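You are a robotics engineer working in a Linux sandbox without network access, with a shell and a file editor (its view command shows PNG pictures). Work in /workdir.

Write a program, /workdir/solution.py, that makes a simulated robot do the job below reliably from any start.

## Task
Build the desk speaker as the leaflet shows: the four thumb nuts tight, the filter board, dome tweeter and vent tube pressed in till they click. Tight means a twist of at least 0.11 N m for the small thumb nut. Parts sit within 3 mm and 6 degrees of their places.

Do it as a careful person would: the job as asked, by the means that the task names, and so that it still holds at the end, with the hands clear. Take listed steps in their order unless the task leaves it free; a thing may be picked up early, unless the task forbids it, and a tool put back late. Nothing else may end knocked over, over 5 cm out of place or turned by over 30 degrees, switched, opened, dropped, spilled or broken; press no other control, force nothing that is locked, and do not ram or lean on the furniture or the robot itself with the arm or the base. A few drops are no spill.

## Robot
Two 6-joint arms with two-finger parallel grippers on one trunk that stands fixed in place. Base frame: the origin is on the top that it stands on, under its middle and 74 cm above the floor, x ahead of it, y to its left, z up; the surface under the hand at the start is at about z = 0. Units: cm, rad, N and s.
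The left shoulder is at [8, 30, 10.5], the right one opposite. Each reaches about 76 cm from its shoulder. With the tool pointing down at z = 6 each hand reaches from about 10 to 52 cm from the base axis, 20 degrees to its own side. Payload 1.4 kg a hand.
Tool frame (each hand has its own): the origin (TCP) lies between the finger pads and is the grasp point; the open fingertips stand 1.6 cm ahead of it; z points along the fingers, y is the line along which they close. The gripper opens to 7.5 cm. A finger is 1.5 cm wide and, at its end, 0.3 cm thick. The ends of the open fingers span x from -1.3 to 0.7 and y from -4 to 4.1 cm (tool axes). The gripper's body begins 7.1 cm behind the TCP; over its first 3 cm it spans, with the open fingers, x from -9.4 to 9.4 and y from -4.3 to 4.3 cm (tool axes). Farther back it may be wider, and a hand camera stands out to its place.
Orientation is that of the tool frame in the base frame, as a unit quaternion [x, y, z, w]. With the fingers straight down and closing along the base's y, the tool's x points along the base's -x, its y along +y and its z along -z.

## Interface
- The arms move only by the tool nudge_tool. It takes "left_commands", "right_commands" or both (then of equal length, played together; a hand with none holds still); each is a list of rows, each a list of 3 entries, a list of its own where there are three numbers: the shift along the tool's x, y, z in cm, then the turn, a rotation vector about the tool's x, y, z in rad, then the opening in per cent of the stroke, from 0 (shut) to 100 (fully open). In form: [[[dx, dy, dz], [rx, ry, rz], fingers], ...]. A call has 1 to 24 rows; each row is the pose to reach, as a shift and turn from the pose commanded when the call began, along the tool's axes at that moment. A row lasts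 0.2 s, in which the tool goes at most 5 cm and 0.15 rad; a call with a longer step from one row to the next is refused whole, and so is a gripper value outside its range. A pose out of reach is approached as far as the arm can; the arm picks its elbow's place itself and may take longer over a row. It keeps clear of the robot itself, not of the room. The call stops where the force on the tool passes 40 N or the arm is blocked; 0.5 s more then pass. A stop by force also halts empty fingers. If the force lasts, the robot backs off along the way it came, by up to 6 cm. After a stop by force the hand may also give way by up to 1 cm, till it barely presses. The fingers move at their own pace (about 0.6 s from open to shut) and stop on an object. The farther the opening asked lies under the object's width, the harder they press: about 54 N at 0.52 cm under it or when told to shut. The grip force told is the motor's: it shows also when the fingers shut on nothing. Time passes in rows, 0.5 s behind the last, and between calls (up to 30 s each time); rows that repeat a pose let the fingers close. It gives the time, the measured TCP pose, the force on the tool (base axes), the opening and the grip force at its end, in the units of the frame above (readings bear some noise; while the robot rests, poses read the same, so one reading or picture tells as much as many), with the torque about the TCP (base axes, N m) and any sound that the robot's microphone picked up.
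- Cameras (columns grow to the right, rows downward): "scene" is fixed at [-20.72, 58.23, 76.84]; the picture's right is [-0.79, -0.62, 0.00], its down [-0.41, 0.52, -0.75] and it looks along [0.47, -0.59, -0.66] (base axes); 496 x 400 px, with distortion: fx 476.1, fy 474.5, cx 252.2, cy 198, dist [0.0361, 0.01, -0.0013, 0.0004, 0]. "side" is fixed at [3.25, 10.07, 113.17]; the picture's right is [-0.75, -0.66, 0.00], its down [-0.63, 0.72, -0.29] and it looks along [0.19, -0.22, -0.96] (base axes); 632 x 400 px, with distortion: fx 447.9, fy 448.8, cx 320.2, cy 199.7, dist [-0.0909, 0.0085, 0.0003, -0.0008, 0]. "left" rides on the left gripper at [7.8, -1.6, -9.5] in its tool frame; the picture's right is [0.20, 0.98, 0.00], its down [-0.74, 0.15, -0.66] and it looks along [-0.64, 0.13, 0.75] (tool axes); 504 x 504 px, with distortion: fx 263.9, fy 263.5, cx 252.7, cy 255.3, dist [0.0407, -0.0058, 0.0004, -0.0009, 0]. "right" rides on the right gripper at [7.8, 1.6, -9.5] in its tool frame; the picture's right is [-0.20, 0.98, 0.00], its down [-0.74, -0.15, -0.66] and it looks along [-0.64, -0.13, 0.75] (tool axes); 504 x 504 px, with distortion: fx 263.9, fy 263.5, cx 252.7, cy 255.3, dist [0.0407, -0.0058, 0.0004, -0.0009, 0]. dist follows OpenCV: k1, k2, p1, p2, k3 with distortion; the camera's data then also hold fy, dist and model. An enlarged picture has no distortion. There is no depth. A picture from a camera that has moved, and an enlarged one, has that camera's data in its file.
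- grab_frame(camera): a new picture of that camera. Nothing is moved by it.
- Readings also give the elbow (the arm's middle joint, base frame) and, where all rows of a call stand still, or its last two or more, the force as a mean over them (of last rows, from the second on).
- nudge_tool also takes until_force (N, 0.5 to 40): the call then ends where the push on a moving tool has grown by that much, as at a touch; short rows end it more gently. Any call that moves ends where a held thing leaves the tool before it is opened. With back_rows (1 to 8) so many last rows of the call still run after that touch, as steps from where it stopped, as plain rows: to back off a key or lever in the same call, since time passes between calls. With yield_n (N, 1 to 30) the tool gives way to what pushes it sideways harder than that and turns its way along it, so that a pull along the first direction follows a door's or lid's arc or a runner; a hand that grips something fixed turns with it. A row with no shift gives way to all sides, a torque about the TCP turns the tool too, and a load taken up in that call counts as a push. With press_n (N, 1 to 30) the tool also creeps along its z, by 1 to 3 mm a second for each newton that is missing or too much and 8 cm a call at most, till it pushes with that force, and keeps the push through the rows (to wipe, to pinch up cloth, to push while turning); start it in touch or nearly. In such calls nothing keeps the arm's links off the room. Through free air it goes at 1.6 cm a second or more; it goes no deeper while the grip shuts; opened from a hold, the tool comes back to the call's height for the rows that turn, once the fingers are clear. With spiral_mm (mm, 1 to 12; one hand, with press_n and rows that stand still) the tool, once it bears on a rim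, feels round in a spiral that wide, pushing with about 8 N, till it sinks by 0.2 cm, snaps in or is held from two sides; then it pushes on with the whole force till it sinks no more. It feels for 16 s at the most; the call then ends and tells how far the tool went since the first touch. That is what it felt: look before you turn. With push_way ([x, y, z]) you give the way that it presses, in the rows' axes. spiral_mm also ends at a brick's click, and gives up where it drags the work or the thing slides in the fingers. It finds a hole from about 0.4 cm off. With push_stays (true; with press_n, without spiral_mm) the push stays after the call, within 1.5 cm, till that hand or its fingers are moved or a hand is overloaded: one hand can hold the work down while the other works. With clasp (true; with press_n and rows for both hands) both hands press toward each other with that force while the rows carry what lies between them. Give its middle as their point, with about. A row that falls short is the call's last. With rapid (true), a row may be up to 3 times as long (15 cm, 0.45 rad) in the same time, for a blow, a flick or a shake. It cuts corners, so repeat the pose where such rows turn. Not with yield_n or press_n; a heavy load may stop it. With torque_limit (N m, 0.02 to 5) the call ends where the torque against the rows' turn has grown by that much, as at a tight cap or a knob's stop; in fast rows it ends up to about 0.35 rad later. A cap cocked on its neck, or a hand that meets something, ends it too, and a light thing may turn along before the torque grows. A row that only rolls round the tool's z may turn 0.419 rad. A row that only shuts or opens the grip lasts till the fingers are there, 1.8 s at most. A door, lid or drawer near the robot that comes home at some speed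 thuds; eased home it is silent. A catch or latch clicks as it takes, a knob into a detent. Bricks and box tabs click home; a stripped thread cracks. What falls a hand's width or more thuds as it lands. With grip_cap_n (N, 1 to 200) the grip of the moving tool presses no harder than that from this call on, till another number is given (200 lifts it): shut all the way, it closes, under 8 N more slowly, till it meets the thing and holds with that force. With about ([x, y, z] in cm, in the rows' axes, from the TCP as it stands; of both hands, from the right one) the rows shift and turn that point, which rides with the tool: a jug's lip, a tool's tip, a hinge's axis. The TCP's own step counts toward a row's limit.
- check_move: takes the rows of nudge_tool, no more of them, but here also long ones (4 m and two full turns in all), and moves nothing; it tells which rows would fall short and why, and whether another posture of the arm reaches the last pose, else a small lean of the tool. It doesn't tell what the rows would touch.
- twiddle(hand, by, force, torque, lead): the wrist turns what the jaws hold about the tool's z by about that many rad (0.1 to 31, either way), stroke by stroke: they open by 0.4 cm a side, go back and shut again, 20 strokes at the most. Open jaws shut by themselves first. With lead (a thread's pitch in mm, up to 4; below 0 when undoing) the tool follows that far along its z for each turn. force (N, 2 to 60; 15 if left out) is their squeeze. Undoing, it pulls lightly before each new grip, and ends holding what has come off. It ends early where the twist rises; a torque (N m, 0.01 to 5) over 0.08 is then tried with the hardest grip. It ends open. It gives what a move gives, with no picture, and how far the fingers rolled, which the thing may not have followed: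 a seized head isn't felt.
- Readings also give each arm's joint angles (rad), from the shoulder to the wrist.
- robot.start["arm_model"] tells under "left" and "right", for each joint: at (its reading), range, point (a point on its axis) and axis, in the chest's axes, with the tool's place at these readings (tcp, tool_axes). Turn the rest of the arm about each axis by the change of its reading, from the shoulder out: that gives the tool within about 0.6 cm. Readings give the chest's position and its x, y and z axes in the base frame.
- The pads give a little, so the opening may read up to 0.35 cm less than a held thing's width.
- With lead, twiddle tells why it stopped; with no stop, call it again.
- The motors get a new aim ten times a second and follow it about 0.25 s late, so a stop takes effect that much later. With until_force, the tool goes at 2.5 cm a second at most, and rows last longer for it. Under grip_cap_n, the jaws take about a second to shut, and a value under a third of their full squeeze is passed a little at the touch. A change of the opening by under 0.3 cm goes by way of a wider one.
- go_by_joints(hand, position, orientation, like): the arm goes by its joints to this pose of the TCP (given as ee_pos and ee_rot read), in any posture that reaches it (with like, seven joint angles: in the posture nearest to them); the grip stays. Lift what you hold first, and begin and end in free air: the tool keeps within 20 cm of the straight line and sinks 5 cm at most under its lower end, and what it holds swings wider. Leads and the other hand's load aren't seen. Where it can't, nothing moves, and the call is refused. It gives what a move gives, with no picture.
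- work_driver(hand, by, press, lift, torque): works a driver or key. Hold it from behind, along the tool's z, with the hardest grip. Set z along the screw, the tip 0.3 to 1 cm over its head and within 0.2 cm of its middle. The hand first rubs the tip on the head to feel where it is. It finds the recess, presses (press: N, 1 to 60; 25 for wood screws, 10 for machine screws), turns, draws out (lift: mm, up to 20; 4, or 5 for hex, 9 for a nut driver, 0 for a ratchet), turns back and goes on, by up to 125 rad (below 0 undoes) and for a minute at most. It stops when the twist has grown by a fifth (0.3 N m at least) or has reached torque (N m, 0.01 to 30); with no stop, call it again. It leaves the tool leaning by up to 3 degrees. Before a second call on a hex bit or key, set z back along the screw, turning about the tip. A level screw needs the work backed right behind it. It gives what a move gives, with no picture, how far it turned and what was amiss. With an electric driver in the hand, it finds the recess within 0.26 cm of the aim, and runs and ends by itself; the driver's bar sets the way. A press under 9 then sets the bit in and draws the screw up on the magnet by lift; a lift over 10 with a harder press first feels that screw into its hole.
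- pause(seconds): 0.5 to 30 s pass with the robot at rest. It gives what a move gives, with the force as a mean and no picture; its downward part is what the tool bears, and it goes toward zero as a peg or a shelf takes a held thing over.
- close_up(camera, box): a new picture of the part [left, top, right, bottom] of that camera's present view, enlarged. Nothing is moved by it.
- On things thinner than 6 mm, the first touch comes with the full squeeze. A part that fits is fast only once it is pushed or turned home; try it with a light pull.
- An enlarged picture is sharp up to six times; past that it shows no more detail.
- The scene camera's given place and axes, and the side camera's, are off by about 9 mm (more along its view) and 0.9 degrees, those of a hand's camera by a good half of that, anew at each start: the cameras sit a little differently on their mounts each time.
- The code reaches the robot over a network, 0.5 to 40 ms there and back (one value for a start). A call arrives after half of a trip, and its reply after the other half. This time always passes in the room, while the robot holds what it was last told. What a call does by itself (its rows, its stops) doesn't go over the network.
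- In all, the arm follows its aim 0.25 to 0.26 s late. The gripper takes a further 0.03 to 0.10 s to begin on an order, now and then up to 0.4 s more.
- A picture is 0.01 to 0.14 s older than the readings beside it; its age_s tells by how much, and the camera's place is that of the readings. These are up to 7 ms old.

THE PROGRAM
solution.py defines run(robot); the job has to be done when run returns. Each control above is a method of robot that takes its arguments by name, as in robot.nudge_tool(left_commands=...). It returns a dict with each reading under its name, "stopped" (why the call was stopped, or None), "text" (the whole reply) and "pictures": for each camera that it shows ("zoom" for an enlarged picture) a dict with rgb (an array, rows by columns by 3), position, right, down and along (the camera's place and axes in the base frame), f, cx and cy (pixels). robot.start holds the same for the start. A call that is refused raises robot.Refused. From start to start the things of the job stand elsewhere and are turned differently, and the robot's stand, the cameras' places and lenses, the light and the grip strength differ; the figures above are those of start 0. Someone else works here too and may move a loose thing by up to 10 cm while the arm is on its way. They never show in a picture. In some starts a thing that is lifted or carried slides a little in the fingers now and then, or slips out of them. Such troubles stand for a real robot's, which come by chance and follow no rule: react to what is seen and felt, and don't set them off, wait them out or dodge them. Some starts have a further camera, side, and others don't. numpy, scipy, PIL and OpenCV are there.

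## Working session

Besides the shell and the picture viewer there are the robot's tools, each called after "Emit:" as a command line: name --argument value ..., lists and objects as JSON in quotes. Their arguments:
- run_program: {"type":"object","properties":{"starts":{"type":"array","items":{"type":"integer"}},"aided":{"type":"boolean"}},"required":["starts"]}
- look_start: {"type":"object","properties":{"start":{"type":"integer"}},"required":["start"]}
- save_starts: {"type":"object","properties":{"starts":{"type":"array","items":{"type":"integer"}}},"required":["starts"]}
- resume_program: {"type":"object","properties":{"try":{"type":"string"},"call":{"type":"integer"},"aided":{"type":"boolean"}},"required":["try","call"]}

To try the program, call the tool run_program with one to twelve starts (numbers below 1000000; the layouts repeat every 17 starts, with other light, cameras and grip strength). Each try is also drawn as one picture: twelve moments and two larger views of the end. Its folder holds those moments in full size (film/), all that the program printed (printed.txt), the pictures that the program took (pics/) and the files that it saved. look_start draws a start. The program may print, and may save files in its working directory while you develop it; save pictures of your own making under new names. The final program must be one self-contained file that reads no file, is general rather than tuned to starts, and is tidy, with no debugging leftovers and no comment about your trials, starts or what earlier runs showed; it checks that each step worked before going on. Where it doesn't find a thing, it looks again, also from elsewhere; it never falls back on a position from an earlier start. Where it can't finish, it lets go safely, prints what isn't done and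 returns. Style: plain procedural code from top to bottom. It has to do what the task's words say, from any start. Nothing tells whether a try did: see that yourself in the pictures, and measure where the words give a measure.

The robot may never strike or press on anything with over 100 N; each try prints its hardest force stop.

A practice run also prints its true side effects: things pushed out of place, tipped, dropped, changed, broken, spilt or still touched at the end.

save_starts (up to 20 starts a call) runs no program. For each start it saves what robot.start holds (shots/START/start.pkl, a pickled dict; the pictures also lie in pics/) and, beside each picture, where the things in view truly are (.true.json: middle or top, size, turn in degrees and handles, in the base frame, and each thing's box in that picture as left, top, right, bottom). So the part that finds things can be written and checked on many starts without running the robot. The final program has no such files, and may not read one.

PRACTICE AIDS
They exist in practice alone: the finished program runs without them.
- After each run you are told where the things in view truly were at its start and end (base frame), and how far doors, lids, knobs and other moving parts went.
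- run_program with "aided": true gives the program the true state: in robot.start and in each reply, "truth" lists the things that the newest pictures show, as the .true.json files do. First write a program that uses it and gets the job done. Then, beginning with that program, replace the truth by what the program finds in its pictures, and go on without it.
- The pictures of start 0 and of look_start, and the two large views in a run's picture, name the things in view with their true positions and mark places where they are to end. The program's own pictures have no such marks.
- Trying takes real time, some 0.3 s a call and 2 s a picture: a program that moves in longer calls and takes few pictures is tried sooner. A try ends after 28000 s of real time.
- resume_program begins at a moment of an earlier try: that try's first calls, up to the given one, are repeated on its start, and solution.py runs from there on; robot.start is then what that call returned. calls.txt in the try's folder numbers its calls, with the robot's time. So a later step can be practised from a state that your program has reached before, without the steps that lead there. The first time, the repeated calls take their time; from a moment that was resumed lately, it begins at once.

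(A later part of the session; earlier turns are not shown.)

```bash
cd /workdir; cat src/5see.py
```

```text
# ---------------------------------------------------------------- looking at things and finding them

PARTS = ["cabinet", "baffle", "holder", "driver", "brace", "ring", "tweeter", "tube", "board"] + ["nut"] * 4 + ["dowel"] * 4
LANDMARKS = ("cabinet", "baffle", "holder", "driver")
# The colour that gives a thing away: its name, the size of the patch and how high that lies.
MARKS = {"cabinet": ("oak", 12, 4), "baffle": ("oak", 11, 2), "holder": ("pale", 8, 1.8), "driver": ("yellow", 5, 4), "brace": ("ply", 4, 1),
         "ring": ("grey", 4, 2), "tweeter": ("black", 4, 2.3), "tube": ("slate", 3, 3), "board": ("blue", 1.8, 2), "nut": ("brass", 1.5, 1),
         "dowel": ("walnut", 0.8, 1.5)}
# How often a thing looks the same in one turn about its z; 0 for round things.
SYMMETRY = {"cabinet": 1, "baffle": 1, "holder": 1, "driver": 4, "brace": 2, "board": 1, "ring": 0, "tweeter": 0, "tube": 0, "nut": 0, "dowel": 0}
GRID_X, GRID_Y = np.arange(-25.0, 100), np.arange(-85.0, 100)
CELLS = np.stack(np.meshgrid(GRID_X, GRID_Y, [0.0], indexing="ij"), -1).reshape(-1, 3)


def known(*states):
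    return [thing for thing in W["things"] if thing["state"] in (states or ("loose", "held", "fitted"))]


def one(kind):
    return next(thing for thing in W["things"] if thing["kind"] == kind)


def work():
    """The piece of the speaker that shows best from above."""
    return one("baffle") if one("baffle")["state"] == "fitted" else one("cabinet")


def limbs(hand):
    return list(zip(LIMBS, true_chain(hand, W[hand]["q"])[0][[0, 2, 3, 4, 5]]))


def scene_of(view, skip=None):
    back = inv(where(view["camera"]))
    bodies = [(SHAPES["mat"], np.eye(4)), (MAST, np.eye(4))] + limbs("left") + limbs("right")
    bodies += [(thing["shape"], where(thing)) for thing in [W["left"], W["right"]] + known() if thing is not skip]
    return [(body, back @ T) for body, T in bodies]


def develop(name, picture):
    """Takes out a picture's distortion and colour cast; the green mat is the reference."""
    camera, rgb = W["cameras"][name], picture["rgb"]
    focal, centre = np.array([picture["f"], picture.get("fy", picture["f"])]), np.array([picture["cx"], picture["cy"]])
    if picture.get("dist") is not None:
        K = np.array([[focal[0], 0, centre[0]], [0, focal[1], centre[1]], [0, 0, 1]])
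        maps = cv2.initUndistortRectifyMap(K, np.array(picture["dist"], float), None, K, rgb.shape[1::-1], cv2.CV_32FC1)
        rgb = cv2.remap(rgb, *maps, cv2.INTER_LINEAR, borderMode=cv2.BORDER_REPLICATE)
    smooth = cv2.GaussianBlur(rgb.astype(np.float32), (0, 0), 0.7)
    image = tones(smooth)
    green = image[(np.abs(image[..., 1] + 0.205) < 0.11) & (np.abs(image[..., 2] + 0.18) < 0.1)]
    weight = len(green) / image[..., 0].size * min(1, 264 / focal[0]) ** 2
    if len(green) > 200:
        camera["balance"] += (np.median(green, 0) - COLOURS["mat"][0] - camera["balance"]) * weight / (weight + camera["trust"])
        camera["trust"] = min(1.0, camera["trust"] + weight)
    return dict(camera=camera, smooth=smooth, image=(image - camera["balance"]).astype(np.float32), balance=camera["balance"].copy(),
                pic=DEV["pics"],  #DEV
                focal=focal, centre=centre, size=np.array(rgb.shape[1::-1]), maps={})


def snap(name, points=None):
    """A new picture from a camera, enlarged round these points of the base frame if there are any."""
    if points is None:
        return develop(name, call("grab_frame", camera=name)["pictures"][name])
    camera = W["cameras"][name]
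    uv, size = project(camera, apply(inv(where(camera)), points)), camera["size"]
    half = np.clip(np.ptp(uv, axis=0).max() / 2 + 12, 45, size.min() / 2 - 1)
    middle = np.clip((uv.min(0) + uv.max(0)) / 2, half, size - half - 1)
    return develop(name, call("close_up", camera=name, box=np.r_[middle - half, middle + half].tolist())["pictures"]["zoom"])


def around(thing, margin):
    """Corners of a box round a thing."""
    points = apply(where(thing), thing["shape"]["points"])
    return np.stack(np.meshgrid(*np.c_[points.min(0) - margin, points.max(0) + margin]), -1).reshape(-1, 3)


def bolt_turn(view, T, others):
    """How far the driver is turned from a pose, by the light that comes through its four bolt holes; None if they don't show."""
    angles = np.radians(np.arange(45, 405, 0.25))
    points = apply(T, np.c_[4.7 * np.cos(angles), 4.7 * np.sin(angles), np.full(len(angles), 3.82)])
    uv = project(view, points)
    depth, _, which = cast([(SHAPES["driver"], T)] + others, rays_of(view, uv))
    clear = minimum_filter1d((which == 0) & (depth > points[:, 2] - 0.6) & in_view(view, uv, 3), 21, mode="wrap")
    ring = lookup(view["image"], uv[None])[0]
    light = (ring - median_filter(ring, (101, 1), mode="wrap")) * (1, 2, 2)
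    light = np.where(light[:, 0] > -0.03, np.minimum(np.linalg.norm(light, axis=1), 0.35), 0) * clear
    folded = gaussian_filter1d(light.reshape(4, -1).sum(0), 5, mode="wrap")
    peak = folded.argmax()
    folded = np.roll(folded, 180 - peak) - np.median(folded)
    note("bolts", peak / 4, folded[180], np.delete(folded, np.s_[150:211]).max(), view["focal"][0] / points[0, 2])  #DEV
    if view["focal"][0] < 7 * points[0, 2] or folded[180] < max(0.15, 1.5 * np.delete(folded, np.s_[150:211]).max()):
        return None
    offset = np.average(np.arange(-20, 21), weights=np.maximum(folded[160:201] - 0.3 * folded[180], 0))
    return np.radians(((peak + offset) / 4 + 45) % 90 - 45)


def best_fit(view, thing, others, T, cov, enough, gate):
    """Share of the edges found, pose, information and share of right colours of the best fit near a pose."""
    body, best = thing["shape"], (0, T, None, 0)
    blur = blur_of(view, body, T, cov)
    for attempt in range(3 if blur > 4 else 2):
        start = search(view, body, T, 2 * cov, others) if blur > 4 or attempt else T
        fitted, information, share = refine(view, body, start, T, cov, others)
        change, colours = untwist(inv(T) @ fitted), agreement(view, body, fitted, others)[2]
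        if change @ np.linalg.solve(cov, change) < gate and colours > 0.5 and share > best[0]:
            best = share, fitted, information, colours
        if best[0] > enough + 0.15 * (blur > 8):
            break
    note_fit(view, thing, T, best, blur, cov, others)  #DEV
    return best


def accept(view, thing, fit, others):
    _, T, information, _ = fit
    turn = bolt_turn(view, T, others) if thing["kind"] == "driver" else None
    if turn is not None:
        note("bolt turn", np.degrees(turn))  #DEV
        loosen(thing, [0, 0, 0, 0, 0, abs(turn) if abs(turn) > 0.025 else 0])
        T, information = T @ at(0, 0, 0, turn), information + np.diag([0, 0, 0, 0, 0, 0.006 ** -2])
    fuse(view["camera"], thing, T, information)


def resting(T, sideways, yaw, height=0.02, lean=0.002):
    """Covariance, in a thing's own axes, of a thing that rests on the bench."""
    A = adjoint(pose(T[:3, :3].T))
    return A @ np.diag(np.square([sideways, sideways, height, lean, lean, yaw])) @ A.T


def sight(view, thing, least=0.4, shifts=(0,)):
    """Fits a thing where it is expected, or shifted by about so many cm.

    True if it is there, False if it plainly isn't, None if the picture can't tell."""
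    others, (T, _, cov) = scene_of(view, thing), relative(view["camera"], thing)
    part, pixels, match, behind = agreement(view, thing["shape"], T, others)
    if pixels < 40 or part < 0.25 and pixels < 5000:
        return None
    for shift in shifts if part > 0.5 or pixels > 12000 else shifts[:1]:
        slack, far = resting(where(thing), shift, min(0.3, 0.15 * shift), 0, 0), shift > 0.5
        fit = best_fit(view, thing, others, T, cov + slack, least + 0.1 + 0.1 * far, 20 if far else 45)
        if fit[0] > least + 0.12 * far and fit[3] > 0.75 * far:
            if shift:
                loosen(one("cabinet") if thing["state"] == "fitted" else thing, slack)
            if far and np.linalg.norm(fit[1][:3, 3] - T[:3, 3]) > 1.2:
                note("MOVED", thing["kind"], untwist(inv(T) @ fit[1]))  #DEV
                W["disturbed"] = True
            accept(view, thing, fit, others)
            return True
    return False if match < 0.35 and behind > 0.45 and part > 0.6 and pixels > 80 else None


def ways_to_rest(kind):
    return [at(0, 0, {"baffle": 0.8, "brace": 0.6}.get(kind, 0))]


def unexplained(view):
    """Mask of the pixels in which nothing known stands before the bench."""
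    columns, rows = (np.arange(1.5, n, 4) for n in view["size"])
    which = cast(scene_of(view), rays_of(view, np.stack(np.meshgrid(columns, rows), -1).reshape(-1, 2)))[2]
    return cv2.resize((which == 0).reshape(len(rows), -1).astype(np.float32), tuple(view["size"].tolist()))


def spots_of(view, kind, free):
    """Places on the bench where the picture shows a patch of the thing's colour."""
    colour, size, height = MARKS[kind]
    step, camera = size / 4, where(view["camera"])
    grid = np.stack(np.meshgrid(np.arange(-18, 92, step), np.arange(-75, 90, step), [height], indexing="ij"), -1)[:, :, 0]
    seen = apply(inv(camera), grid)
    uv = project(view, seen)
    sharp = (seen[..., 2] > 4) & (view["focal"][0] * size > (4 if size < 2 else 14) * seen[..., 2]) & (camera[2, 3] > 0.25 * seen[..., 2])
    patch = np.minimum(1, 3 * lookup(colour_map(view, colour) * (colour_map(view, "mat") < 0.15) * free, uv)) * sharp
    mat = cv2.blur(lookup(colour_map(view, "mat"), uv), (13, 13))
    score, spots = (cv2.blur(patch, (4, 4)) - 0.8 * cv2.blur(patch, (13, 13))) * (mat > 0.08), []
    while len(spots) < 6 and score.max() > 0.22:
        i, j = np.unravel_index(score.argmax(), score.shape)
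        spots.append(grid[i, j])
        score[np.linalg.norm(grid - grid[i, j], axis=2) < max(1.1 * size, 2.5)] = 0
    return spots


def discover(view, thing, spot):
    """Tries whether a missing thing lies at a spot, in each way and turn."""
    kind, body, others = thing["kind"], thing["shape"], scene_of(view)
    back, size, trials = inv(where(view["camera"])), MARKS[kind][1], []
    propped = (0.6, 0.05) if kind == "baffle" else ()
    steps = np.linspace(-1, 1, 15) * max(0.6 * size, 1.6)
    shifts = np.stack(np.meshgrid(steps, steps, [0.0]), -1).reshape(-1, 3)
    reach = max(2, min(0.6, body["radius"] / 6) * view["focal"][0] / apply(back, spot)[2])
    for rest in ways_to_rest(kind):
        folds = 1 if abs(rest[2, 2]) < 0.99 else 0 if body["turned"] else SYMMETRY[kind]
        for yaw in np.arange(0, 2 * np.pi / folds - 0.01, np.pi / 10) if folds else [0]:
            T = at(spot[0], spot[1], 0, yaw) @ rest
            scores = colour_scores(view, body, back @ T, others, np.c_[shifts @ T[:3, :3], 0 * shifts], reach)
            trials.append((scores.max(), at(*shifts[scores.argmax()]) @ T))
    best = (0, None, None)
    for score, T in sorted(trials, key=lambda trial: -trial[0])[:3]:
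        put(thing, None, T, resting(T, max(0.1 * size, 0.35), 0.15, *propped))
        expected, _, cov = relative(view["camera"], thing)
        start = search(view, body, expected, resting(T, max(0.1 * size, 0.35), 0.15, *propped) + 0.05 * cov, others)
        fitted, information, share = refine(view, body, start, expected, cov, others)
        part, pixels, match, _ = agreement(view, body, fitted, others)
        note("try", view["camera"]["name"], kind, T[:2, 3], f"score {score:.2f} share {share:.2f} part {part:.2f} px {pixels:.0f} match {match:.2f}")  #DEV
        change = untwist(inv(expected) @ fitted)
        if part > 0.55 and pixels > 50 and match > 0.75 and share > best[0] and change @ np.linalg.solve(cov, change) < 30:
            best = share, fitted, information
    if best[0] < 0.5:
        return False
    T = inv(back) @ best[1]
    rest = max(ways_to_rest(kind), key=lambda way: way[2, :3] @ T[2, :3])
    T = upright(T @ inv(rest), 0) @ rest
    for other in known():
        if other["kind"] == kind and np.linalg.norm(where(other)[:3, 3] - T[:3, 3]) < 1 + 3 * doubt(view["camera"], other):
            return False
    put(thing, None, T, resting(T, 6, 0.5, *propped))
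    fuse(view["camera"], thing, *refine(view, body, best[1], *relative(view["camera"], thing)[::2], others)[:2])
    thing["state"] = "loose"
    note_found(thing)  #DEV
    if kind == "holder" and one("brace")["state"] == "missing":
        thing["shape"], one("brace")["state"] = SHAPES["empty holder"], "loose"
        put(one("brace"), thing, at(0, 0, 0.6), [0.06, 0.4, 0.05, 0.003, 0.02, 0.01])
    return True


def lose(thing):
    note("lost", thing["kind"], where(thing)[:3, 3])  #DEV
    W["unseen"] = np.maximum(W["unseen"], np.where(np.linalg.norm(CELLS - where(thing)[:3, 3], axis=1) < 14, 6, 0.3))
    thing["state"] = "missing"


def doubt(viewer, thing):
    """By how many cm a thing may be off, as seen from a camera or hand."""
    return np.sqrt(np.trace(relative(viewer, thing)[2][:3, :3]))


def observe(view, kinds=PARTS):
    """Checks the loose things in a picture, looks for the missing ones and notes what it shows of the bench."""
    for thing in [work() if thing["kind"] == "cabinet" else thing for thing in known("loose") if thing["kind"] in kinds]:
        unsure, big = doubt(view["camera"], thing), thing["kind"] in LANDMARKS
        if unsure < 0.7 * thing["shape"]["radius"] and sight(view, thing, 0.45, (0, 4) if big else (0,)) is False and unsure < 1:
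            W["disturbed"] |= big
            if thing is not work() or not known("fitted"):
                lose(thing)
    free, back = unexplained(view), inv(where(view["camera"]))
    for kind in dict.fromkeys(thing["kind"] for thing in known("missing") if thing["kind"] in kinds):
        if kind == "brace" and one("holder")["state"] == "missing":
            continue
        for spot in spots_of(view, kind, free):
            thing = next((thing for thing in known("missing") if thing["kind"] == kind), None)
            if thing and lookup(free, project(view, apply(back, spot))[None, None]) > 0.3 and discover(view, thing, spot):
                free = unexplained(view)
    note_bench(view, free)


def note_bench(view, free):
    """Keeps where a picture shows the mat and where something white, as the wall and the leaflet are."""
    image, camera = view["image"], dict(view["camera"])
    if camera["on"] is not None:
        camera["on"] = dict(hand=camera["name"], q=camera["on"]["q"])
    white = ((image[..., 0] > 0.15) & (np.abs(image[..., 1]) < 0.09) & (np.abs(image[..., 2]) < 0.13)).astype(np.float32)
    mat = (cv2.blur((colour_map(view, "mat") > 0.08).astype(np.float32), (5, 5)) > 0.85).astype(np.float32)
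    masks = np.dstack([mat, cv2.blur(white, (15, 15)) > 0.4, free > 0.9]).astype(np.uint8)
    W["views"] = W["views"][:30] + [dict(camera=camera, masks=masks, focal=view["focal"], centre=view["centre"])]
    seen = apply(inv(where(camera)), CELLS)
    scale = view["focal"][0] / np.linalg.norm(seen, axis=1) * (seen[:, 2] > 1) * in_view(view, project(view, seen), 0)
    if camera["on"] is not None:
        W["unseen"] *= 1 - np.interp(scale, (2, 6), (0, 1)) * np.where(masks_at(W["views"][-1], seen)[:, 2], 0.8, 0.3)
    map_bench()


def masks_at(view, seen):
    return lookup(view["masks"], project(view, seen)[None])[0] * (seen[:, 2:] > 1)


def find_leaflet(white, bare):
    """Pose of the leaflet's stand, whose footprint juts out from the wall; None if the map shows none."""
    offsets, best = np.stack(np.meshgrid(*[np.arange(-30, 31)] * 2, [0], indexing="ij"), -1)[:, :, 0], (1.1, None)
    for yaw in np.radians(np.arange(-105, 106, 3)):
        depth, across, _ = np.moveaxis(offsets @ rz(yaw), -1, 0)
        zones = [(np.abs(depth - middle) <= deep) & (np.abs(across - side) <= wide)
                 for middle, deep, side, wide in ((4.5, 4, 0, 21.5), (-1.5, 2, 0, 21.5), (5.5, 5, 24, 2.5), (5.5, 5, -24, 2.5))]
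        inside, before, left, right = (cv2.filter2D(np.float32(white) - bare, -1, zone / zone.sum(), borderType=cv2.BORDER_CONSTANT) for zone in zones)
        score = (inside - before / 2 - (left + right) / 4) * (inside > 0.7) * (before < -0.3) * (np.maximum(left, right) < 0.4) * (left + right < -0.5)
        if score.max() > best[0]:
            best = score.max(), at(*CELLS[score.argmax()], yaw)
    note("leaflet", best[0], best[1] is not None and (best[1][:2, 3], np.degrees(untwist(best[1])[5])))  #DEV
    return best[1]


def map_bench():
    """Works out which cells are bare mat, and how high the white obstacles can be."""
    votes, height = np.zeros((len(CELLS), 3)), np.full(len(CELLS), 45.0)
    for view in W["views"]:
        back = inv(where(view["camera"]))
        masks = masks_at(view, apply(back, CELLS))
        votes += masks * masks[:, 2:]
        for z in (2, 4, 7, 10, 14, 18, 24, 30):
            height = np.where(masks_at(view, apply(back, CELLS + (0, 0, z)))[:, 0], np.minimum(height, z), height)
    grid = (len(GRID_X), len(GRID_Y))
    W["bare"] = votes[:, 0] > 0.3 * votes[:, 2]
    white = ((votes[:, 1] > 0.45 * votes[:, 2]) & ~W["bare"]).astype(np.uint8).reshape(grid)
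    white = cv2.morphologyEx(cv2.morphologyEx(white, cv2.MORPH_OPEN, np.ones((3, 3))), cv2.MORPH_CLOSE, np.ones((15, 15)))
    leaflet = find_leaflet(white, W["bare"].reshape(grid))
    W["fixtures"] = [(MAST, np.eye(4))] + ([] if leaflet is None else [(LEAFLET, leaflet)])
    if leaflet is not None:
        white[np.all(np.abs(apply(inv(leaflet), CELLS) - (8, 0, 0)) < (11, 26, 1), 1).reshape(grid)] = 0
    tall = cv2.morphologyEx((white * (~W["bare"] * height).reshape(grid)).astype(np.float32), cv2.MORPH_OPEN, np.ones((5, 5)))
    W["tall"] = cv2.dilate(tall, np.ones((11, 11)))
    outside, inside = (cv2.distanceTransform(mask.astype(np.uint8), cv2.DIST_L2, 5) for mask in (tall < 5, tall >= 5))
    W["to tall"] = outside - inside
    W["sighted"] = votes[:, 2] > 0
```

```bash
cd /workdir; cat src/6move.py src/7survey.py
```

```text
# ---------------------------------------------------------------- moving without hitting anything

STROKE = 7.5
SHAKE = np.array([0.014, 0.02, -0.018, 0.018, 0.014, 0.014])
# How far the tool sweeps, in cm, for one rad of each joint.
SWEEP = np.array([45, 45, 35, 22, 18, 12])
# Lift of the forearm and fold of the arm, in rad, that a path may take to get over things.
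DETOURS = [(0, 0), (0.1, 0.06), (0.2, 0.12), (0.1, 0.3), (0.35, 0.2), (0.25, 0.45), (0.55, 0.35), (0.4, 0.7), (0.75, 0.6)]


def call(name, **arguments):
    reply = getattr(W["robot"], name)(**arguments)
    if "left_ee_pos" in reply:
        read_arms(reply)
    heard = str(reply.get("heard"))
    if "snap" in heard or "pop" in heard:
        W["clicked"] = "pop" not in heard
    note_call(name, arguments, reply)  #DEV
    return reply


def hand_points(hand, gap):
    """Points on the fingers, the gripper's body and its camera, each with the room that it needs."""
    points, sections = [], np.array(FINGER)
    for z in (1.6, 1.1, 0.5, -0.2, -0.9, -1.8, -2.8, -3.9, -5.1, -6.6):
        back, inner, outer = (np.interp(-z, -sections[:, 0], column) for column in sections.T[1:])
        points += [(x, k * (gap / 2 + y), z, 0.17 - 0.06 * z) for x in np.linspace(0.68, back, 2 + int(0.7 - back))
                   for y in (inner, outer) for k in SIDES]
    points += [(x, y, z, 0.8) for x in np.linspace(-9.4, 5, 8) for y in (-4.2, -1.4, 1.4, 4.2) for z in (-7.1, -12) if x < 0 or abs(y) < 2 or z < -8]
    housing = apply(camera_mount(hand), [(x, y, z) for x in (-2.2, 0, 2.2) for y in (-2.2, 0, 2.2) for z in (0, -2.5)])
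    return np.vstack([points, np.c_[housing, np.full(len(housing), 0.8)]])


def edge_points(body, T, room):
    """Points along the edges of a body, thinned out, each with the room that it needs."""
    a, b = body["points"][body["ends"][:, 0]], body["points"][body["ends"][:, 1]]
    points = np.vstack([a + (b - a) * share for share in np.linspace(0, 1, 16)])
    points = points[np.unique(np.round(points / min(1.5, body["radius"] / 3)), axis=0, return_index=True)[1]]
    return np.c_[apply(T, points), np.full(len(points), room)]


def arm_points(frames):
    """Balls along the upper arm, the forearm and the wrist."""
    balls = [(2, (0, 0, 15)), (3, (0, 0, 0)), (3, (4, 0, 6)), (3, (14, 0, 6)), (4, (0, 0, 0)), (5, (0, 0, 0)), (6, (0, 0, -4))]
    return np.array([(*apply(frames[k], point), 5.0) for k, point in balls])


def obstacles(hand, skip=None, arms=True):
    """What a hand has to keep clear of; without arms, the other arm is taken to be out of the way."""
    other = HANDS[hand == "left"]
    bodies = W["fixtures"] + limbs(hand)[:1] + (limbs(other) + [(W[other]["shape"], where(W[other]))] if arms else limbs(other)[:1])
    return bodies + [(thing["shape"], where(thing)) for thing in known() if thing is not skip and thing is not W[hand]["load"]]


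def on_grid(field, points):
    cell = np.clip(np.round(points[:, :2] - CELLS[0, :2]).astype(int), 0, (len(GRID_X) - 1, len(GRID_Y) - 1))
    return field.reshape(len(GRID_X), -1)[cell[:, 0], cell[:, 1]]


def distances(points, bodies, limit=7.0):
    """From each point to the nearest body or tall obstacle."""
    nearest = np.minimum(limit, np.maximum(on_grid(W["to tall"], points), points[:, 2] - on_grid(W["tall"], points)))
    for body, T in bodies:
        local = (points[:, :3] - T[:3, 3]) @ T[:3, :3]
        near = np.nonzero(np.linalg.norm(local - body["middle"], axis=1) < body["radius"] + limit)[0]
        if len(near):
            d = local[near].astype(np.float32) @ body["planes"][:, :3].T + np.where(body["lids"], -1e3, body["planes"][:, 3])
            d = np.maximum.reduceat(d, body["starts"], axis=1)
            for h in np.nonzero(body["hole"])[0]:
                d[:, :h] = np.maximum(d[:, :h], -d[:, h:h + 1])
            nearest[near] = np.minimum(nearest[near], d[:, ~body["hole"]].min(1))
    return nearest


def clearance(hand, qs, points, bodies, tools=None, floors=0.0):
    """For each posture, how much more room than it needs the arm has; points ride with the tool."""
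    chains = [true_chain(hand, q)[0] for q in qs]
    tools = [frames[-1] for frames in chains] if tools is None else tools
    riding = np.vstack([np.c_[apply(T, points[:, :3]), points[:, 3]] for T in tools])
    balls = np.vstack([arm_points(frames) for frames in chains])
    rooms = [(distances(p, bodies, limit) - p[:, 3]).reshape(len(qs), -1).min(1) for p, limit in ((riding, 3.0), (balls, 7.0))]
    return np.min(rooms + [(p[:, 2] - p[:, 3]).reshape(len(qs), -1).min(1) - floors for p in (riding, balls)], 0)


def riding_points(hand):
    arm = W[hand]
    points = hand_points(hand, max(arm["gap"], arm["opening"]))
    return np.vstack([points, edge_points(arm["load"]["shape"], relative(arm, arm["load"])[0], 0.2)]) if arm["load"] else points


def filled(corners):
    """Joint readings, close together, along straight legs from corner to corner."""
    return np.vstack([np.linspace(a, b, 2 + int(np.abs(b - a) @ SWEEP / 2.5)) for a, b in zip(corners, corners[1:])])


def is_free(trip, *corners):
    """Whether a path keeps its distance from everything; less is asked near the trip's ends."""
    path = filled(corners)
    apart = np.abs(path[:, None] - trip["ends"]) @ SWEEP
    needed, floors = np.minimum(1.0, (trip["rooms"] + 0.12 * apart).min(1)), np.minimum(4.0, (trip["lows"] + 0.15 * apart).min(1))
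    return all(np.all(clearance(trip["hand"], path[k::4], trip["points"], trip["bodies"], None, floors[k::4]) >= needed[k::4])
               for k in (2, 0, 1, 3) if k < len(path))


def explore(trip):
    """Grows trees of free legs from both ends of a trip until they meet. Returns the corners, or None."""
    trees, rng = [[[q]] for q in trip["ends"]], W["rng"]
    for n in range(900):
        own, other = trees[n % 2], trees[1 - n % 2]
        target = posture(trip["hand"], *rng.uniform((-2.2, 16, 8, -0.2, -1.9), (2.2, 44, 34, 0.9, 1.9)))
        if n % 3:
            target = own[rng.integers(len(own))][-1] + rng.normal(0, 5 / SWEEP)
        near = min(own, key=lambda way: np.abs(way[-1] - target) @ SWEEP)
        q = np.clip(near[-1] + (target - near[-1]) * min(1, 30 / (np.abs(target - near[-1]) @ SWEEP)), *trip["limits"])
        if (chain(trip["hand"], q)[-1, 2, 2] < -0.2 or n % 3) and is_free(trip, near[-1], q):
            own.append(near + [q])
            across = min(other, key=lambda way: np.abs(way[-1] - q) @ SWEEP)
            if is_free(trip, q, across[-1]):
                return (own[-1] + across[::-1])[::1 - 2 * (n % 2)]
    return None


def route(hand, goal):
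    """A clear path of joint readings from where the arm is to a goal, or None."""
    ends, points, bodies = np.array([W[hand]["q"], goal]), riding_points(hand), obstacles(hand)
    trip = dict(hand=hand, ends=ends, points=points, bodies=bodies, rooms=np.minimum(1.0, clearance(hand, ends, points, bodies)) - 0.15,
                lows=[max(0, apply(where(dict(hand=hand, q=q)), points[:, :3])[:, 2].min() - 2.5) for q in ends], limits=(LOW + 0.07, HIGH - 0.07))
    detours = [np.array([0, -fold, fold - lift, lift * 0.8, 0, 0]) for lift, fold in DETOURS]
    for pair in [(d, d) for d in detours] + [pair for d in detours[2:] for pair in ((d, detours[0]), (detours[0], d))]:
        corners = [ends[0], *np.clip(ends + pair, *trip["limits"]), goal]
        if is_free(trip, *corners):
            return filled(corners)
    corners = explore(trip)
    note("explore", corners and len(corners))  #DEV
    if corners is None:
        return None
    kept = [0]
    while kept[-1] < len(corners) - 1:
        kept.append(next(k for k in range(len(corners) - 1, kept[-1], -1) if k == kept[-1] + 1 or is_free(trip, corners[kept[-1]], corners[k])))
    return filled([corners[k] for k in kept])


def between(A, B, count):
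    way = untwist(inv(A) @ B)
    return [A @ twist(way * (k + 1) / count) for k in range(count)]


def nudge(hand, poses, openings=None, **options):
    """Commands the tool, as the arm reads it, through these poses, and keeps track of where the command has got to."""
    arm, steps, fingers, scale = W[hand], [], [], 3 if "rapid" in options else 1
    for before, T, opening in zip([arm["aimed"]] + poses, poses, openings or [arm["opening"]] * len(poses)):
        way = untwist(inv(before) @ T) / scale
        steps += between(before, T, 1 + int(max(np.linalg.norm(way[:3]) / 4.8, np.linalg.norm(way[3:]) / 0.145)))
        fingers += [min(100.0, 100 * opening / STROKE)] * (len(steps) - len(fingers))
        arm["opening"] = opening
    for first in range(0, len(steps), 24):
        start, part = arm["aimed"], steps[first:first + 24]
        rows = [[row[:3].tolist(), row[3:].tolist(), f] for row, f in zip((untwist(inv(start) @ T) for T in part), fingers[first:])]
        reply = call("nudge_tool", **{hand + "_commands": rows}, **options)
        here, arm["aimed"] = chain(hand, arm["q"])[-1], part[-1]
        reply["whole"] = not reply["stopped"] and "out of reach" not in reply["text"]
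        if "row's line" in reply["text"]:
            passed = [start] + [T for a, b in zip([start] + part, part) for T in between(a, b, 12)]
            arm["aimed"] = min(passed, key=lambda T: np.linalg.norm(T[:3, 3] - here[:3, 3]))
        elif not reply["whole"]:
            arm["aimed"] = here
        if not reply["whole"]:
            break
    return reply


def follow(hand, path):
    """Runs along a path, easing in and out. False if the arm was stopped."""
    tools = [chain(hand, q)[-1] for q in path]
    pace = (3.4, 0.11) if W[hand]["load"] else (4.2, 0.125)
    steps = [untwist(inv(a) @ b) for a, b in zip(tools, tools[1:])]
    marks = np.r_[0, np.cumsum([max(np.linalg.norm(s[:3]) / pace[0], np.linalg.norm(s[3:]) / pace[1], 1e-6) for s in steps])]
    for part in np.array_split(np.linspace(0, marks[-1], 601), 1 + int(marks[-1] / 21.5)):
        count = 3 + int(part[-1] - part[0])
        speed = np.minimum(1, np.minimum(np.arange(count) + 1, count - np.arange(count)) / 2)
        along = part[0] + (part[-1] - part[0]) * np.cumsum(speed) / speed.sum()
        qs = np.array([np.interp(along, marks, column) for column in path.T]).T
        if not nudge(hand, [chain(hand, q)[-1] for q in qs])["whole"]:
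            return False
    return True


def travel(hand, goal):
    """Takes the arm through free air to these joint readings."""
    if joint_room(goal) < 0:
        return False
    for _ in range(2):
        path = route(hand, goal)
        note("travel", hand, goal, "no route" if path is None else len(path))  #DEV
        if path is None:
            return False
        if follow(hand, path):
            return True
    return False


def as_read(hand, T):
    return chain(hand, readings_for(hand, T))[-1]


def line(hand, T, step, most=24):
    """Poses on the straight way to where the tool really is at T, so many cm apart."""
    start, end = W[hand]["aimed"], as_read(hand, T)
    way = untwist(inv(start) @ end)
    return between(start, end, min(most, 1 + int(max(np.linalg.norm(way[:3]) / step, np.linalg.norm(way[3:]) / 0.06))))


def shift(hand, T, step=1.2, **options):
    return nudge(hand, line(hand, T, step), **options)


def land(hand, T, step=1.2):
    """Goes to a pose in free air and shakes off the joints' friction there; what is left over is the arm's sag."""
    q = readings_for(hand, T)
    nudge(hand, line(hand, T, step, 14) + [chain(hand, q + SHAKE * share)[-1] for share in (1, -0.9, 0.75, -0.6, 0.45, -0.3, 0.15, 0)])
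    W[hand]["aimed"] = chain(hand, W[hand]["q"])[-1]


def rise(hand, height, step=1.2):
    """Lifts the tool straight up, as far as the arm's reach allows."""
    T = where(W[hand])
    while height > 0.3 and joint_room(readings_for(hand, at(0, 0, height) @ T)) < 0:
        height -= 0.3
    return shift(hand, at(0, 0, height) @ T, step)


def set_fingers(hand, opening, **options):
    W[hand]["opening"] = min(opening, STROKE)
    return nudge(hand, [W[hand]["aimed"]] * 2, **options)


def posture(hand, turn, reach, height, tilt, roll=0.0):
    """Joint readings for the tool at a turn about the shoulder, a reach from it and a height, tilted outward."""
    T = at(*BASE[hand][:2], 0, turn) @ pose(ry(-tilt) @ rz(roll) @ DOWN, (reach, 0, height))
    return joint_angles(hand, T) - W["x"][W[hand]["states"][OFFSET]]


def park(hand):
    """Lifts an arm out of the other's way."""
    outward = 1 if hand == "left" else -1
    for turn, reach in ((0.7, 30), (0.35, 30), (0, 30), (0, 36), (-0.2, 36), (-0.5, 36)):
        q = posture(hand, outward * turn, reach, 26, 0.6)
        if clearance(hand, [q], riding_points(hand), obstacles(hand))[0] > 1.5 and travel(hand, q):
            return


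def use(hand):
    """Clears the way for a hand."""
    if W["working"] not in (None, hand):
        park(W["working"])
    W["working"] = hand
# ---------------------------------------------------------------- getting to know the arms and the bench

# Reach, height, tilt and roll of the tool when its camera scans the bench.
LOOKOUTS = [(30, 22, 0.4, 0), (24, 15, 0.05, 0), (36, 24, 0.5, 0), (46, 21, 0.55, 0), (17, 14, 0, 0)]
LOOKOUTS += [(reach, height, tilt, k * roll) for reach, height, tilt, roll in ((30, 15, 0.08, 1.9), (40, 18, 0.25, 1.3), (32, 20, 0.3, 0.9)) for k in SIDES]


def lookouts(hand, worth, points, done):
    """Clear postures for looking, best first by the worth of the points that come into view."""
    lens, found = dict(focal=264.0, centre=252.0), []
    for turn in np.arange(-1.8, 1.81, 0.3):
        for lookout in LOOKOUTS:
            q = posture(hand, turn, *lookout)
            if joint_room(q) > 0.03 and all(np.abs(q - other).max() > 0.5 for other in done):
                seen = apply(inv(where(dict(W["cameras"][hand], on=dict(hand=hand, q=q)))), points)
                u, v = project(lens, seen).T
                shown = (seen[:, 2] > 5) & (u > 20) & (u < 484) & (v > 20) & (v < np.interp(np.abs(u - 270), (60, 110, 190), (330, 250, 310)))
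                gain = worth[shown] @ np.interp(264 / np.linalg.norm(seen[shown], axis=1), (2.5, 6), (0, 1))
                found.append((gain / (1 + 0.08 * np.abs(q - W[hand]["q"]).sum()), q))
    body, bodies = riding_points(hand), obstacles(hand, arms=False)
    for gain, q in sorted(found, key=lambda entry: -entry[0]):
        under = apply(chain(hand, q)[-1], body[:, :3])
        if on_grid(W["sighted"] | (np.abs(CELLS[:, 1]) < 36) & (CELLS[:, 0] < 45), under).mean() > 0.6 and clearance(hand, [q], body, bodies)[0] > 1.8:
            yield gain, q


def scan(hand, worth, points, done):
    """Goes to the best lookout that can be reached and takes in what is seen from there."""
    use(hand)
    for gain, q in islice(lookouts(hand, worth, points, done), 12):
        if gain > 0.5 and travel(hand, q):
            note("scan", hand, gain)  #DEV
            done.append(q)
            observe(snap(hand))
            return True
    return False


def find_fingers(hand):
    """Learns how the camera sits on its mount from the fingers in its picture."""
    for opening in (7.4, 2.5):
        set_fingers(hand, opening)
        tips = [(x, y * (opening / 2 + 1.5), z) for x, z in ((0.7, 3), (0.7, -4), (-4, -3)) for y in SIDES]
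        sight(snap(hand, apply(where(W[hand]), tips)), W[hand], 0.3)


def overlook():
    """Checks the big things with the fixed cameras."""
    for name in W["cameras"]:
        if name not in HANDS:
            observe(snap(name), LANDMARKS)


def calibrate():
    """Finds the big things, and learns each arm's faults by looking at them from several postures."""
    overlook()
    for hand in HANDS:
        view = snap(hand)
        note_bench(view, unexplained(view))
    for hand in HANDS:
        travel(hand, posture(hand, 0, 28, 14, 0.05))
        land(hand, where(W[hand]))
        find_fingers(hand)
        park(hand)
    for hand in HANDS:
        done = []
        for _ in range(3):
            marks = [thing for thing in known("loose") if thing["kind"] in LANDMARKS]
            points = np.vstack([around(thing, 0) for thing in marks] or [CELLS[::50]])
            scan(hand, np.ones(len(points)), points, done)
    use(None)
    overlook()


def survey(wanted, scans=16):
    """Scans the bench where it has been seen least, until wanted() holds."""
    apart = np.array([np.linalg.norm(CELLS - BASE[hand], axis=1) for hand in HANDS])
    done = {hand: [] for hand in HANDS}
    for _ in range(scans):
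        if wanted():
            break
        near_mat = cv2.dilate(W["bare"].reshape(len(GRID_X), -1).astype(np.uint8), np.ones((7, 7))).ravel() > 0
        worth = W["unseen"] * (apart.min(0) < 80) * (apart.min(0) > 14) * np.where(near_mat, 1, 0.25 * ~W["sighted"]) * (W["to tall"].ravel() > 0)
        offers = [(gain * (1.3 if hand == W["working"] else 1), hand) for hand in HANDS
                  for gain, _ in islice(lookouts(hand, 5 * worth[::5], CELLS[::5], done[hand]), 1)]
        if not offers or not scan(max(offers)[1], 5 * worth[::5], CELLS[::5], done[max(offers)[1]]):
            break
    return wanted()
```

```bash
cd /workdir; cat src/8plan.py src/9hold.py
```

```text
# ---------------------------------------------------------------- choosing a hand and a grip

# Grips on an upright part: x, y and height of the fingertips, turn of the closing line from the part's y, width, opening.
GRIPS = {
    "board": [(0, 0.105, 1.2, 0, 4.79, 6.0), (0, 1.1, 1.2, np.pi / 2, 2.8, 3.9), (0, -1.6, 1.2, np.pi / 2, 2.78, 3.9)],
    "ring": [(0, 0, 0.7, 0, 5.4, 6.6)],
    "brace": [(0, 0, 4.0, np.pi / 2, 0.9, 2.4)],
    "dowel": [(0, 0, 2.0, 0, 0.78, 2.4)],
    "baffle": [(1.93, 1.63, 0.1, 1.816, 5.75, 6.9), (2.0, -2.08, 0.1, 1.266, 6.15, 7.3), (6.2, -0.45, 0.1, 0, 3.3, 4.4),
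               (-4.6, 5.52, 0.1, 0, 3.06, 4.4), (-4.6, -5.52, 0.1, 0, 3.06, 4.4)],
    "driver": [(0, 0, 3.9, 0, 2.24, 3.4)],
    "nut": [(0, 0, 0.45, 0, 1.77, 3.0)],
    "tube": [(0, 0, 3.85, 0, 4.0, 5.2)],
    "tweeter": [(0, 0, 2.05, 0, 5.2, 6.4)],
}
TILTS = np.radians([0, 8, 16, 24, 32, 40, 48, 56, 64, -8, -16, -24, -32])
TURNS = 24


def grip_pose(grip, tilt, turn):
    """The tool's pose in the part's frame; it is tilted about its closing line, the camera's side down."""
    x, y, z, yaw = grip[:4]
    edge = np.clip(0.75 * tilt, -0.3, 0.55)
    z += max((0.68 - edge) * np.sin(tilt), (-0.4 - edge) * np.sin(tilt))
    return at(x, y, z, yaw + turn * 2 * np.pi / TURNS) @ pose(ry(-tilt) @ DOWN) @ at(-edge, 0, -1.6)


def grips_of(kind):
    """All ways to hold a part, as (grip, tilt, turn)."""
    turns = range(TURNS) if kind == "driver" or not SYMMETRY[kind] else (0, TURNS // 2)
    return [(grip, tilt, turn) for grip in GRIPS[kind] for tilt in TILTS for turn in turns]


def rough_readings(hand, T):
    return joint_angles(hand, T) - W["x"][W[hand]["states"][OFFSET]]


def strain(hand, tools):
    """How awkward it is for an arm to take these poses; None where it can't."""
    total = 0
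    for T in tools:
        q = rough_readings(hand, T)
        if joint_room(q) < 0.035:
            return None
        rooms = np.minimum(q - LOW, HIGH - q)
        total += np.sum(0.03 / rooms) + 0.15 * abs(q[5]) + 0.3 * abs(q[4] - np.pi / 2)
    return total / len(tools)


def backed(thing, T):
    """The tool drawn back from a grip until the fingertips are well above the thing."""
    rise = apply(where(thing), thing["shape"]["points"])[:, 2].max() + 1.5 - apply(T, (0, 0, 1.6))[2]
    return at(0, 0, 0.5 * rise) @ T @ at(0, 0, 0.5 * rise / T[2, 2])


def is_clear(hand, tools, opening, bodies):
    return clearance(hand, [rough_readings(hand, T) for T in tools], hand_points(hand, opening), bodies, tools).min() > 0


def hidden(hand, tool, body, T, bodies):
    """The share of a body that a hand's camera can't see from a pose of the tool."""
    back = inv(tool @ camera_mount(hand))
    points = apply(back, edge_points(body, T, 0)[:, :3])
    return np.mean(cast([(other, back @ B) for other, B in bodies], points / points[:, 2:])[0] < points[:, 2] - 0.5)


def distaste(thing, hand, grip, turn):
    """What speaks against a grip from the ones that have failed on this thing."""
    return sum(0.4 + (way[0] == grip) * max(0, np.cos((way[2] - turn) * 2 * np.pi / TURNS)) ** 4 for who, way in thing["failed"] if who == hand)


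def choose(thing, start, goal, height):
    """The easiest way for one hand to take a thing from a pose and lower it from a height to a goal, or None."""
    kind, offers, checked, best = thing["kind"], [], {}, None
    there = dict(thing, on=None, T=start @ inv(twist(W["x"][thing["slot"]])))
    step = TURNS // SYMMETRY[kind] if SYMMETRY[kind] else 1
    for hand in HANDS:
        ends = {}
        for way in grips_of(kind):
            G = grip_pose(*way)
            if (start @ G)[2, 2] < -0.3:
                ends[way, 0] = [start @ G, backed(there, start @ G)]
            if (goal @ G)[2, 2] < -0.3:
                ends[way, 1] = [goal @ G, at(0, 0, height) @ goal @ G]
        costs = {key: strain(hand, tools) for key, tools in ends.items()}
        for ((grip, tilt, turn), end), cost in costs.items():
            for other in range(turn % step, TURNS, step) if end == 0 and cost is not None else ():
                keys = ((grip, tilt, turn), 0), ((grip, tilt, other), 1)
                if costs.get(keys[1]) is not None:
                    total = cost + costs[keys[1]] + 1.5 * abs(tilt) + 0.4 * GRIPS[kind].index(grip) + 0.2 * (hand != W["working"])
                    offers.append((total + distaste(thing, hand, grip, turn), hand, [(key, ends[key]) for key in keys]))
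    around_it = {hand: obstacles(hand, thing, arms=False) for hand in HANDS}
    for total, hand, legs in sorted(offers, key=lambda offer: offer[0]):
        if best and total >= best["cost"]:
            break
        for key, (low, high) in legs:
            (grip, _, _), end = key
            if (hand, key) not in checked:
                tools = [low @ twist(untwist(inv(low) @ high) * share) for share in (0, 0.25, 0.6, 1)]
                clear = is_clear(hand, tools, grip[5] - 0.4 * end, around_it[hand] + [(thing["shape"], start)] * (1 - end))
                checked[hand, key] = np.inf if not clear else 0 if end else 3 * hidden(hand, high, thing["shape"], start, around_it[hand])
            total += checked[hand, key]
            if total == np.inf:
                break
        if total < (best["cost"] if best else np.inf):
            G = grip_pose(*legs[0][0][0])
            best = dict(hand=hand, grip=G, width=grip[4], opening=grip[5], goal=legs[1][1][0] @ inv(G), cost=total, way=legs[0][0][0])
    return best


def free_spots(thing):
    """Bare places on the mat with room for a thing, the handiest first."""
    radius = np.linalg.norm(thing["shape"]["points"][:, :2], axis=1).max()
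    radius = 7.5 if thing["kind"] == "baffle" else radius
    bare = cv2.morphologyEx(W["bare"].reshape(len(GRID_X), -1).astype(np.uint8), cv2.MORPH_CLOSE, np.ones((9, 9)))
    cells = CELLS[(cv2.distanceTransform(bare, cv2.DIST_L2, 5).ravel() > radius + 1) & np.all(CELLS[:, :2] % 3 == 0, 1)]
    room = distances(cells + (0, 0, 0.5), obstacles("left", thing, arms=False), radius + 5) - radius
    reach = np.array([np.linalg.norm(cells[:, :2] - BASE[hand][:2], axis=1) for hand in HANDS])
    own, far = (np.argmin([np.linalg.norm(where(t)[:3, 3] - BASE[hand]) for hand in HANDS]) for t in (thing, one("cabinet")))
    cost = np.maximum(np.abs(reach[own] - 32), 6) + np.maximum(np.abs(reach[far] - 32), 6) - 2 * room + 2 * np.maximum(18 - cells[:, 0], 0)
    return cells[room > 2][np.argsort(cost[room > 2])]


def has_room(thing, T, bodies):
    return distances(edge_points(thing["shape"], T, 0), bodies).min() > 1.2


def plan(thing, goal, height):
    """The next move toward a goal: straight there, or to a free spot from which the goal can be reached."""
    start = where(thing)
    way = choose(thing, start, goal, height)
    if way:
        return dict(way, final=True)
    yaws = np.arange(0, 2 * np.pi, np.pi / 6) if thing["kind"] in ("baffle", "board", "brace") else [0]
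    bodies = obstacles("left", thing, arms=False)
    stops = (at(x, y, 0, yaw) for x, y, _ in free_spots(thing)[:40] for yaw in yaws)
    for stop in islice((T for T in stops if has_room(thing, T, bodies)), 60):
        way = choose(thing, start, stop, 3)
        if way and choose(thing, stop, goal, height):
            return dict(way, final=False)
    return None
# ---------------------------------------------------------------- taking, carrying and putting down

def look(hand, thing, margin=1.0, shifts=(0,)):
    return sight(snap(hand, around(thing, margin)), thing, 0.4, shifts)


def find_again(hand, thing):
    """Looks round for a thing that isn't where it was: first from here, then from elsewhere."""
    if thing["state"] != "missing":
        lose(thing)
    observe(snap(hand))
    return survey(lambda: thing["state"] != "missing")


def settle(hand, T, point, near, tries=3):
    """Lands the tool at a pose, and again while a point that rides with it is farther off than that."""
    for _ in range(tries):
        land(hand, T)
        error = apply(T, point) - apply(where(W[hand]), point)
        note("settle", error, np.degrees(untwist(inv(where(W[hand])) @ T)[3:]))  #DEV
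        if np.linalg.norm(error * (1, 1, 0.7)) < near:
            break


def take(thing, way):
    """Picks a thing up in the planned way. False if it has moved or the grip failed."""
    hand, arm = way["hand"], W[way["hand"]]
    use(hand)
    arm["opening"], expected = way["opening"], where(thing)
    if not travel(hand, readings_for(hand, backed(thing, where(thing) @ way["grip"]))):
        thing["failed"].append((hand, way["way"]))
        return False
    seen = look(hand, thing, 2.0, (0.15, 0.8))
    if seen is None:
        observe(snap(hand), LANDMARKS)
    if seen is False or thing["state"] == "missing" or seen is None and (thing["kind"] in LANDMARKS or doubt(arm, thing) > 0.4):
        thing["failed"].append((hand, way["way"]))
        find_again(hand, thing)
        return False
    change = untwist(inv(expected) @ where(thing))
    if np.linalg.norm(change[:3]) > 2 or np.linalg.norm(change[3:]) > 0.15:
        return False
    if np.linalg.norm(change[:3]) > 0.5:
        shift(hand, backed(thing, where(thing) @ way["grip"]))
    land(hand, at(0, 0, 0.4) @ where(thing) @ way["grip"])
    if way["width"] < 2 or thing["kind"] == "baffle":
        look(hand, thing, margin=0.5)
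    settle(hand, where(thing) @ way["grip"], (0, 0, 1.2), 0.1)
    gap = set_fingers(hand, 0)[hand + "_finger_gap"]
    if not -0.45 < gap - way["width"] < 0.2:
        set_fingers(hand, way["opening"])
        shift(hand, backed(thing, where(thing) @ way["grip"]))
        loosen(thing, resting(where(thing), 0.5, 0.1, 0.1, 0.01))
        thing["failed"].append((hand, way["way"]))
        if not seen:
            find_again(hand, thing)
        return False
    thing["origin"] = where(thing)
    hold(hand, thing, way)
    rise(hand, 4, 1.0)
    return check_load(hand)


def hold(hand, thing, way):
    """Notes that the fingers have closed on a thing, which centres it between them and squares it to them."""
    arm = W[hand]
    off = untwist(relative(arm, thing)[0] @ way["grip"]) * (1, 0, 1, 0, 1, 0)
    A = adjoint(way["grip"])
    put(thing, arm, twist(off) @ inv(way["grip"]), A @ np.diag(np.square([0.08, 0.03, 0.08, 0.015, 0.03, 0.02])) @ A.T + 1e-6 * np.eye(6))
    thing.update(state="held", way=way)
    thing.pop("share", None)
    arm["load"] = thing


def check_load(hand, view=None):
    """Sees how the load sits in the fingers, where it may have slid. False if it is gone."""
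    arm, thing = W[hand], W[hand]["load"]
    if arm["gap"] < thing["way"]["width"] - 0.55:
        note("dropped", thing["kind"])  #DEV
        arm["load"] = None
        put(thing, None, where(thing), [1] * 6)
        lose(thing)
        return False
    view, A = view or snap(hand, around(thing, 0.8)), adjoint(inv(relative(arm, thing)[0]) @ at(0, 0, 1.2))
    creep, slide = (A @ np.diag(np.square([x, 0.01, x, 0.004, turn, 0.004])) @ A.T for x, turn in ((0.025, 0.008), (0.3, 0.12)))
    loosen(thing, creep)
    others, (T, _, cov) = scene_of(view, thing), relative(view["camera"], thing)
    fit = best_fit(view, thing, others, T, cov, 0.4, 30)
    if fit[0] < 0.85 * thing.get("share", 1):
        other = best_fit(view, thing, others, T, cov + slide, 0.5, 16)
        if other[0] > max(0.38, fit[0] + 0.12):
            note("SLID", thing["kind"], untwist(inv(T) @ other[1]))  #DEV
            loosen(thing, slide)
            fit = other
    if fit[0] > 0.27:
        accept(view, thing, fit, others)
    thing.setdefault("share", max(0.5, fit[0]))
    return True


def tool_for(hand, T):
    """The tool's pose that brings its load to a pose."""
    return T @ inv(relative(W[hand], W[hand]["load"])[0])


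def let_go(hand, height):
    """Opens the fingers and lifts the hand off its load."""
    thing = W[hand]["load"]
    set_fingers(hand, thing["way"]["opening"] - 0.4)
    put(thing, None, where(thing), [0.1] * 3 + [0.01] * 3)
    thing["state"], W[hand]["load"] = "loose", None
    rise(hand, height)


def set_down(hand, goal):
    """Stands the load on the bench."""
    thing = W[hand]["load"]
    if not travel(hand, readings_for(hand, tool_for(hand, at(0, 0, 3) @ goal))) or not check_load(hand):
        return False
    land(hand, tool_for(hand, at(0, 0, 0.6) @ goal))
    shift(hand, tool_for(hand, at(0, 0, -0.4) @ goal), 0.25)
    shift(hand, where(W[hand]))
    let_go(hand, 4)
    T = upright(where(thing), goal[2, 3])
    put(thing, None, T, resting(T, 0.25, 0.05, *((0.3, 0.03) if goal[2, 3] > 0.3 else ())))
    return True


def put_away(hand):
    """Stands a load that couldn't be fitted on a free spot, or else where it came from, so that it can be taken another way."""
    thing, bodies = W[hand]["load"], obstacles(hand)
    thing["failed"].append((hand, thing["way"]["way"]))
    stops = (at(x, y, 0, yaw) for x, y, _ in free_spots(thing)[:150] for yaw in np.arange(0, 2 * np.pi, np.pi / 4))
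    for stop in stops:
        tools = [tool_for(hand, at(0, 0, z) @ stop) for z in (0, 3)]
        if strain(hand, tools) and is_clear(hand, tools, thing["way"]["opening"], bodies) and has_room(thing, stop, bodies):
            if set_down(hand, stop) or not W[hand]["load"]:
                return True
            break
    return set_down(hand, thing["origin"]) or not W[hand]["load"]
```

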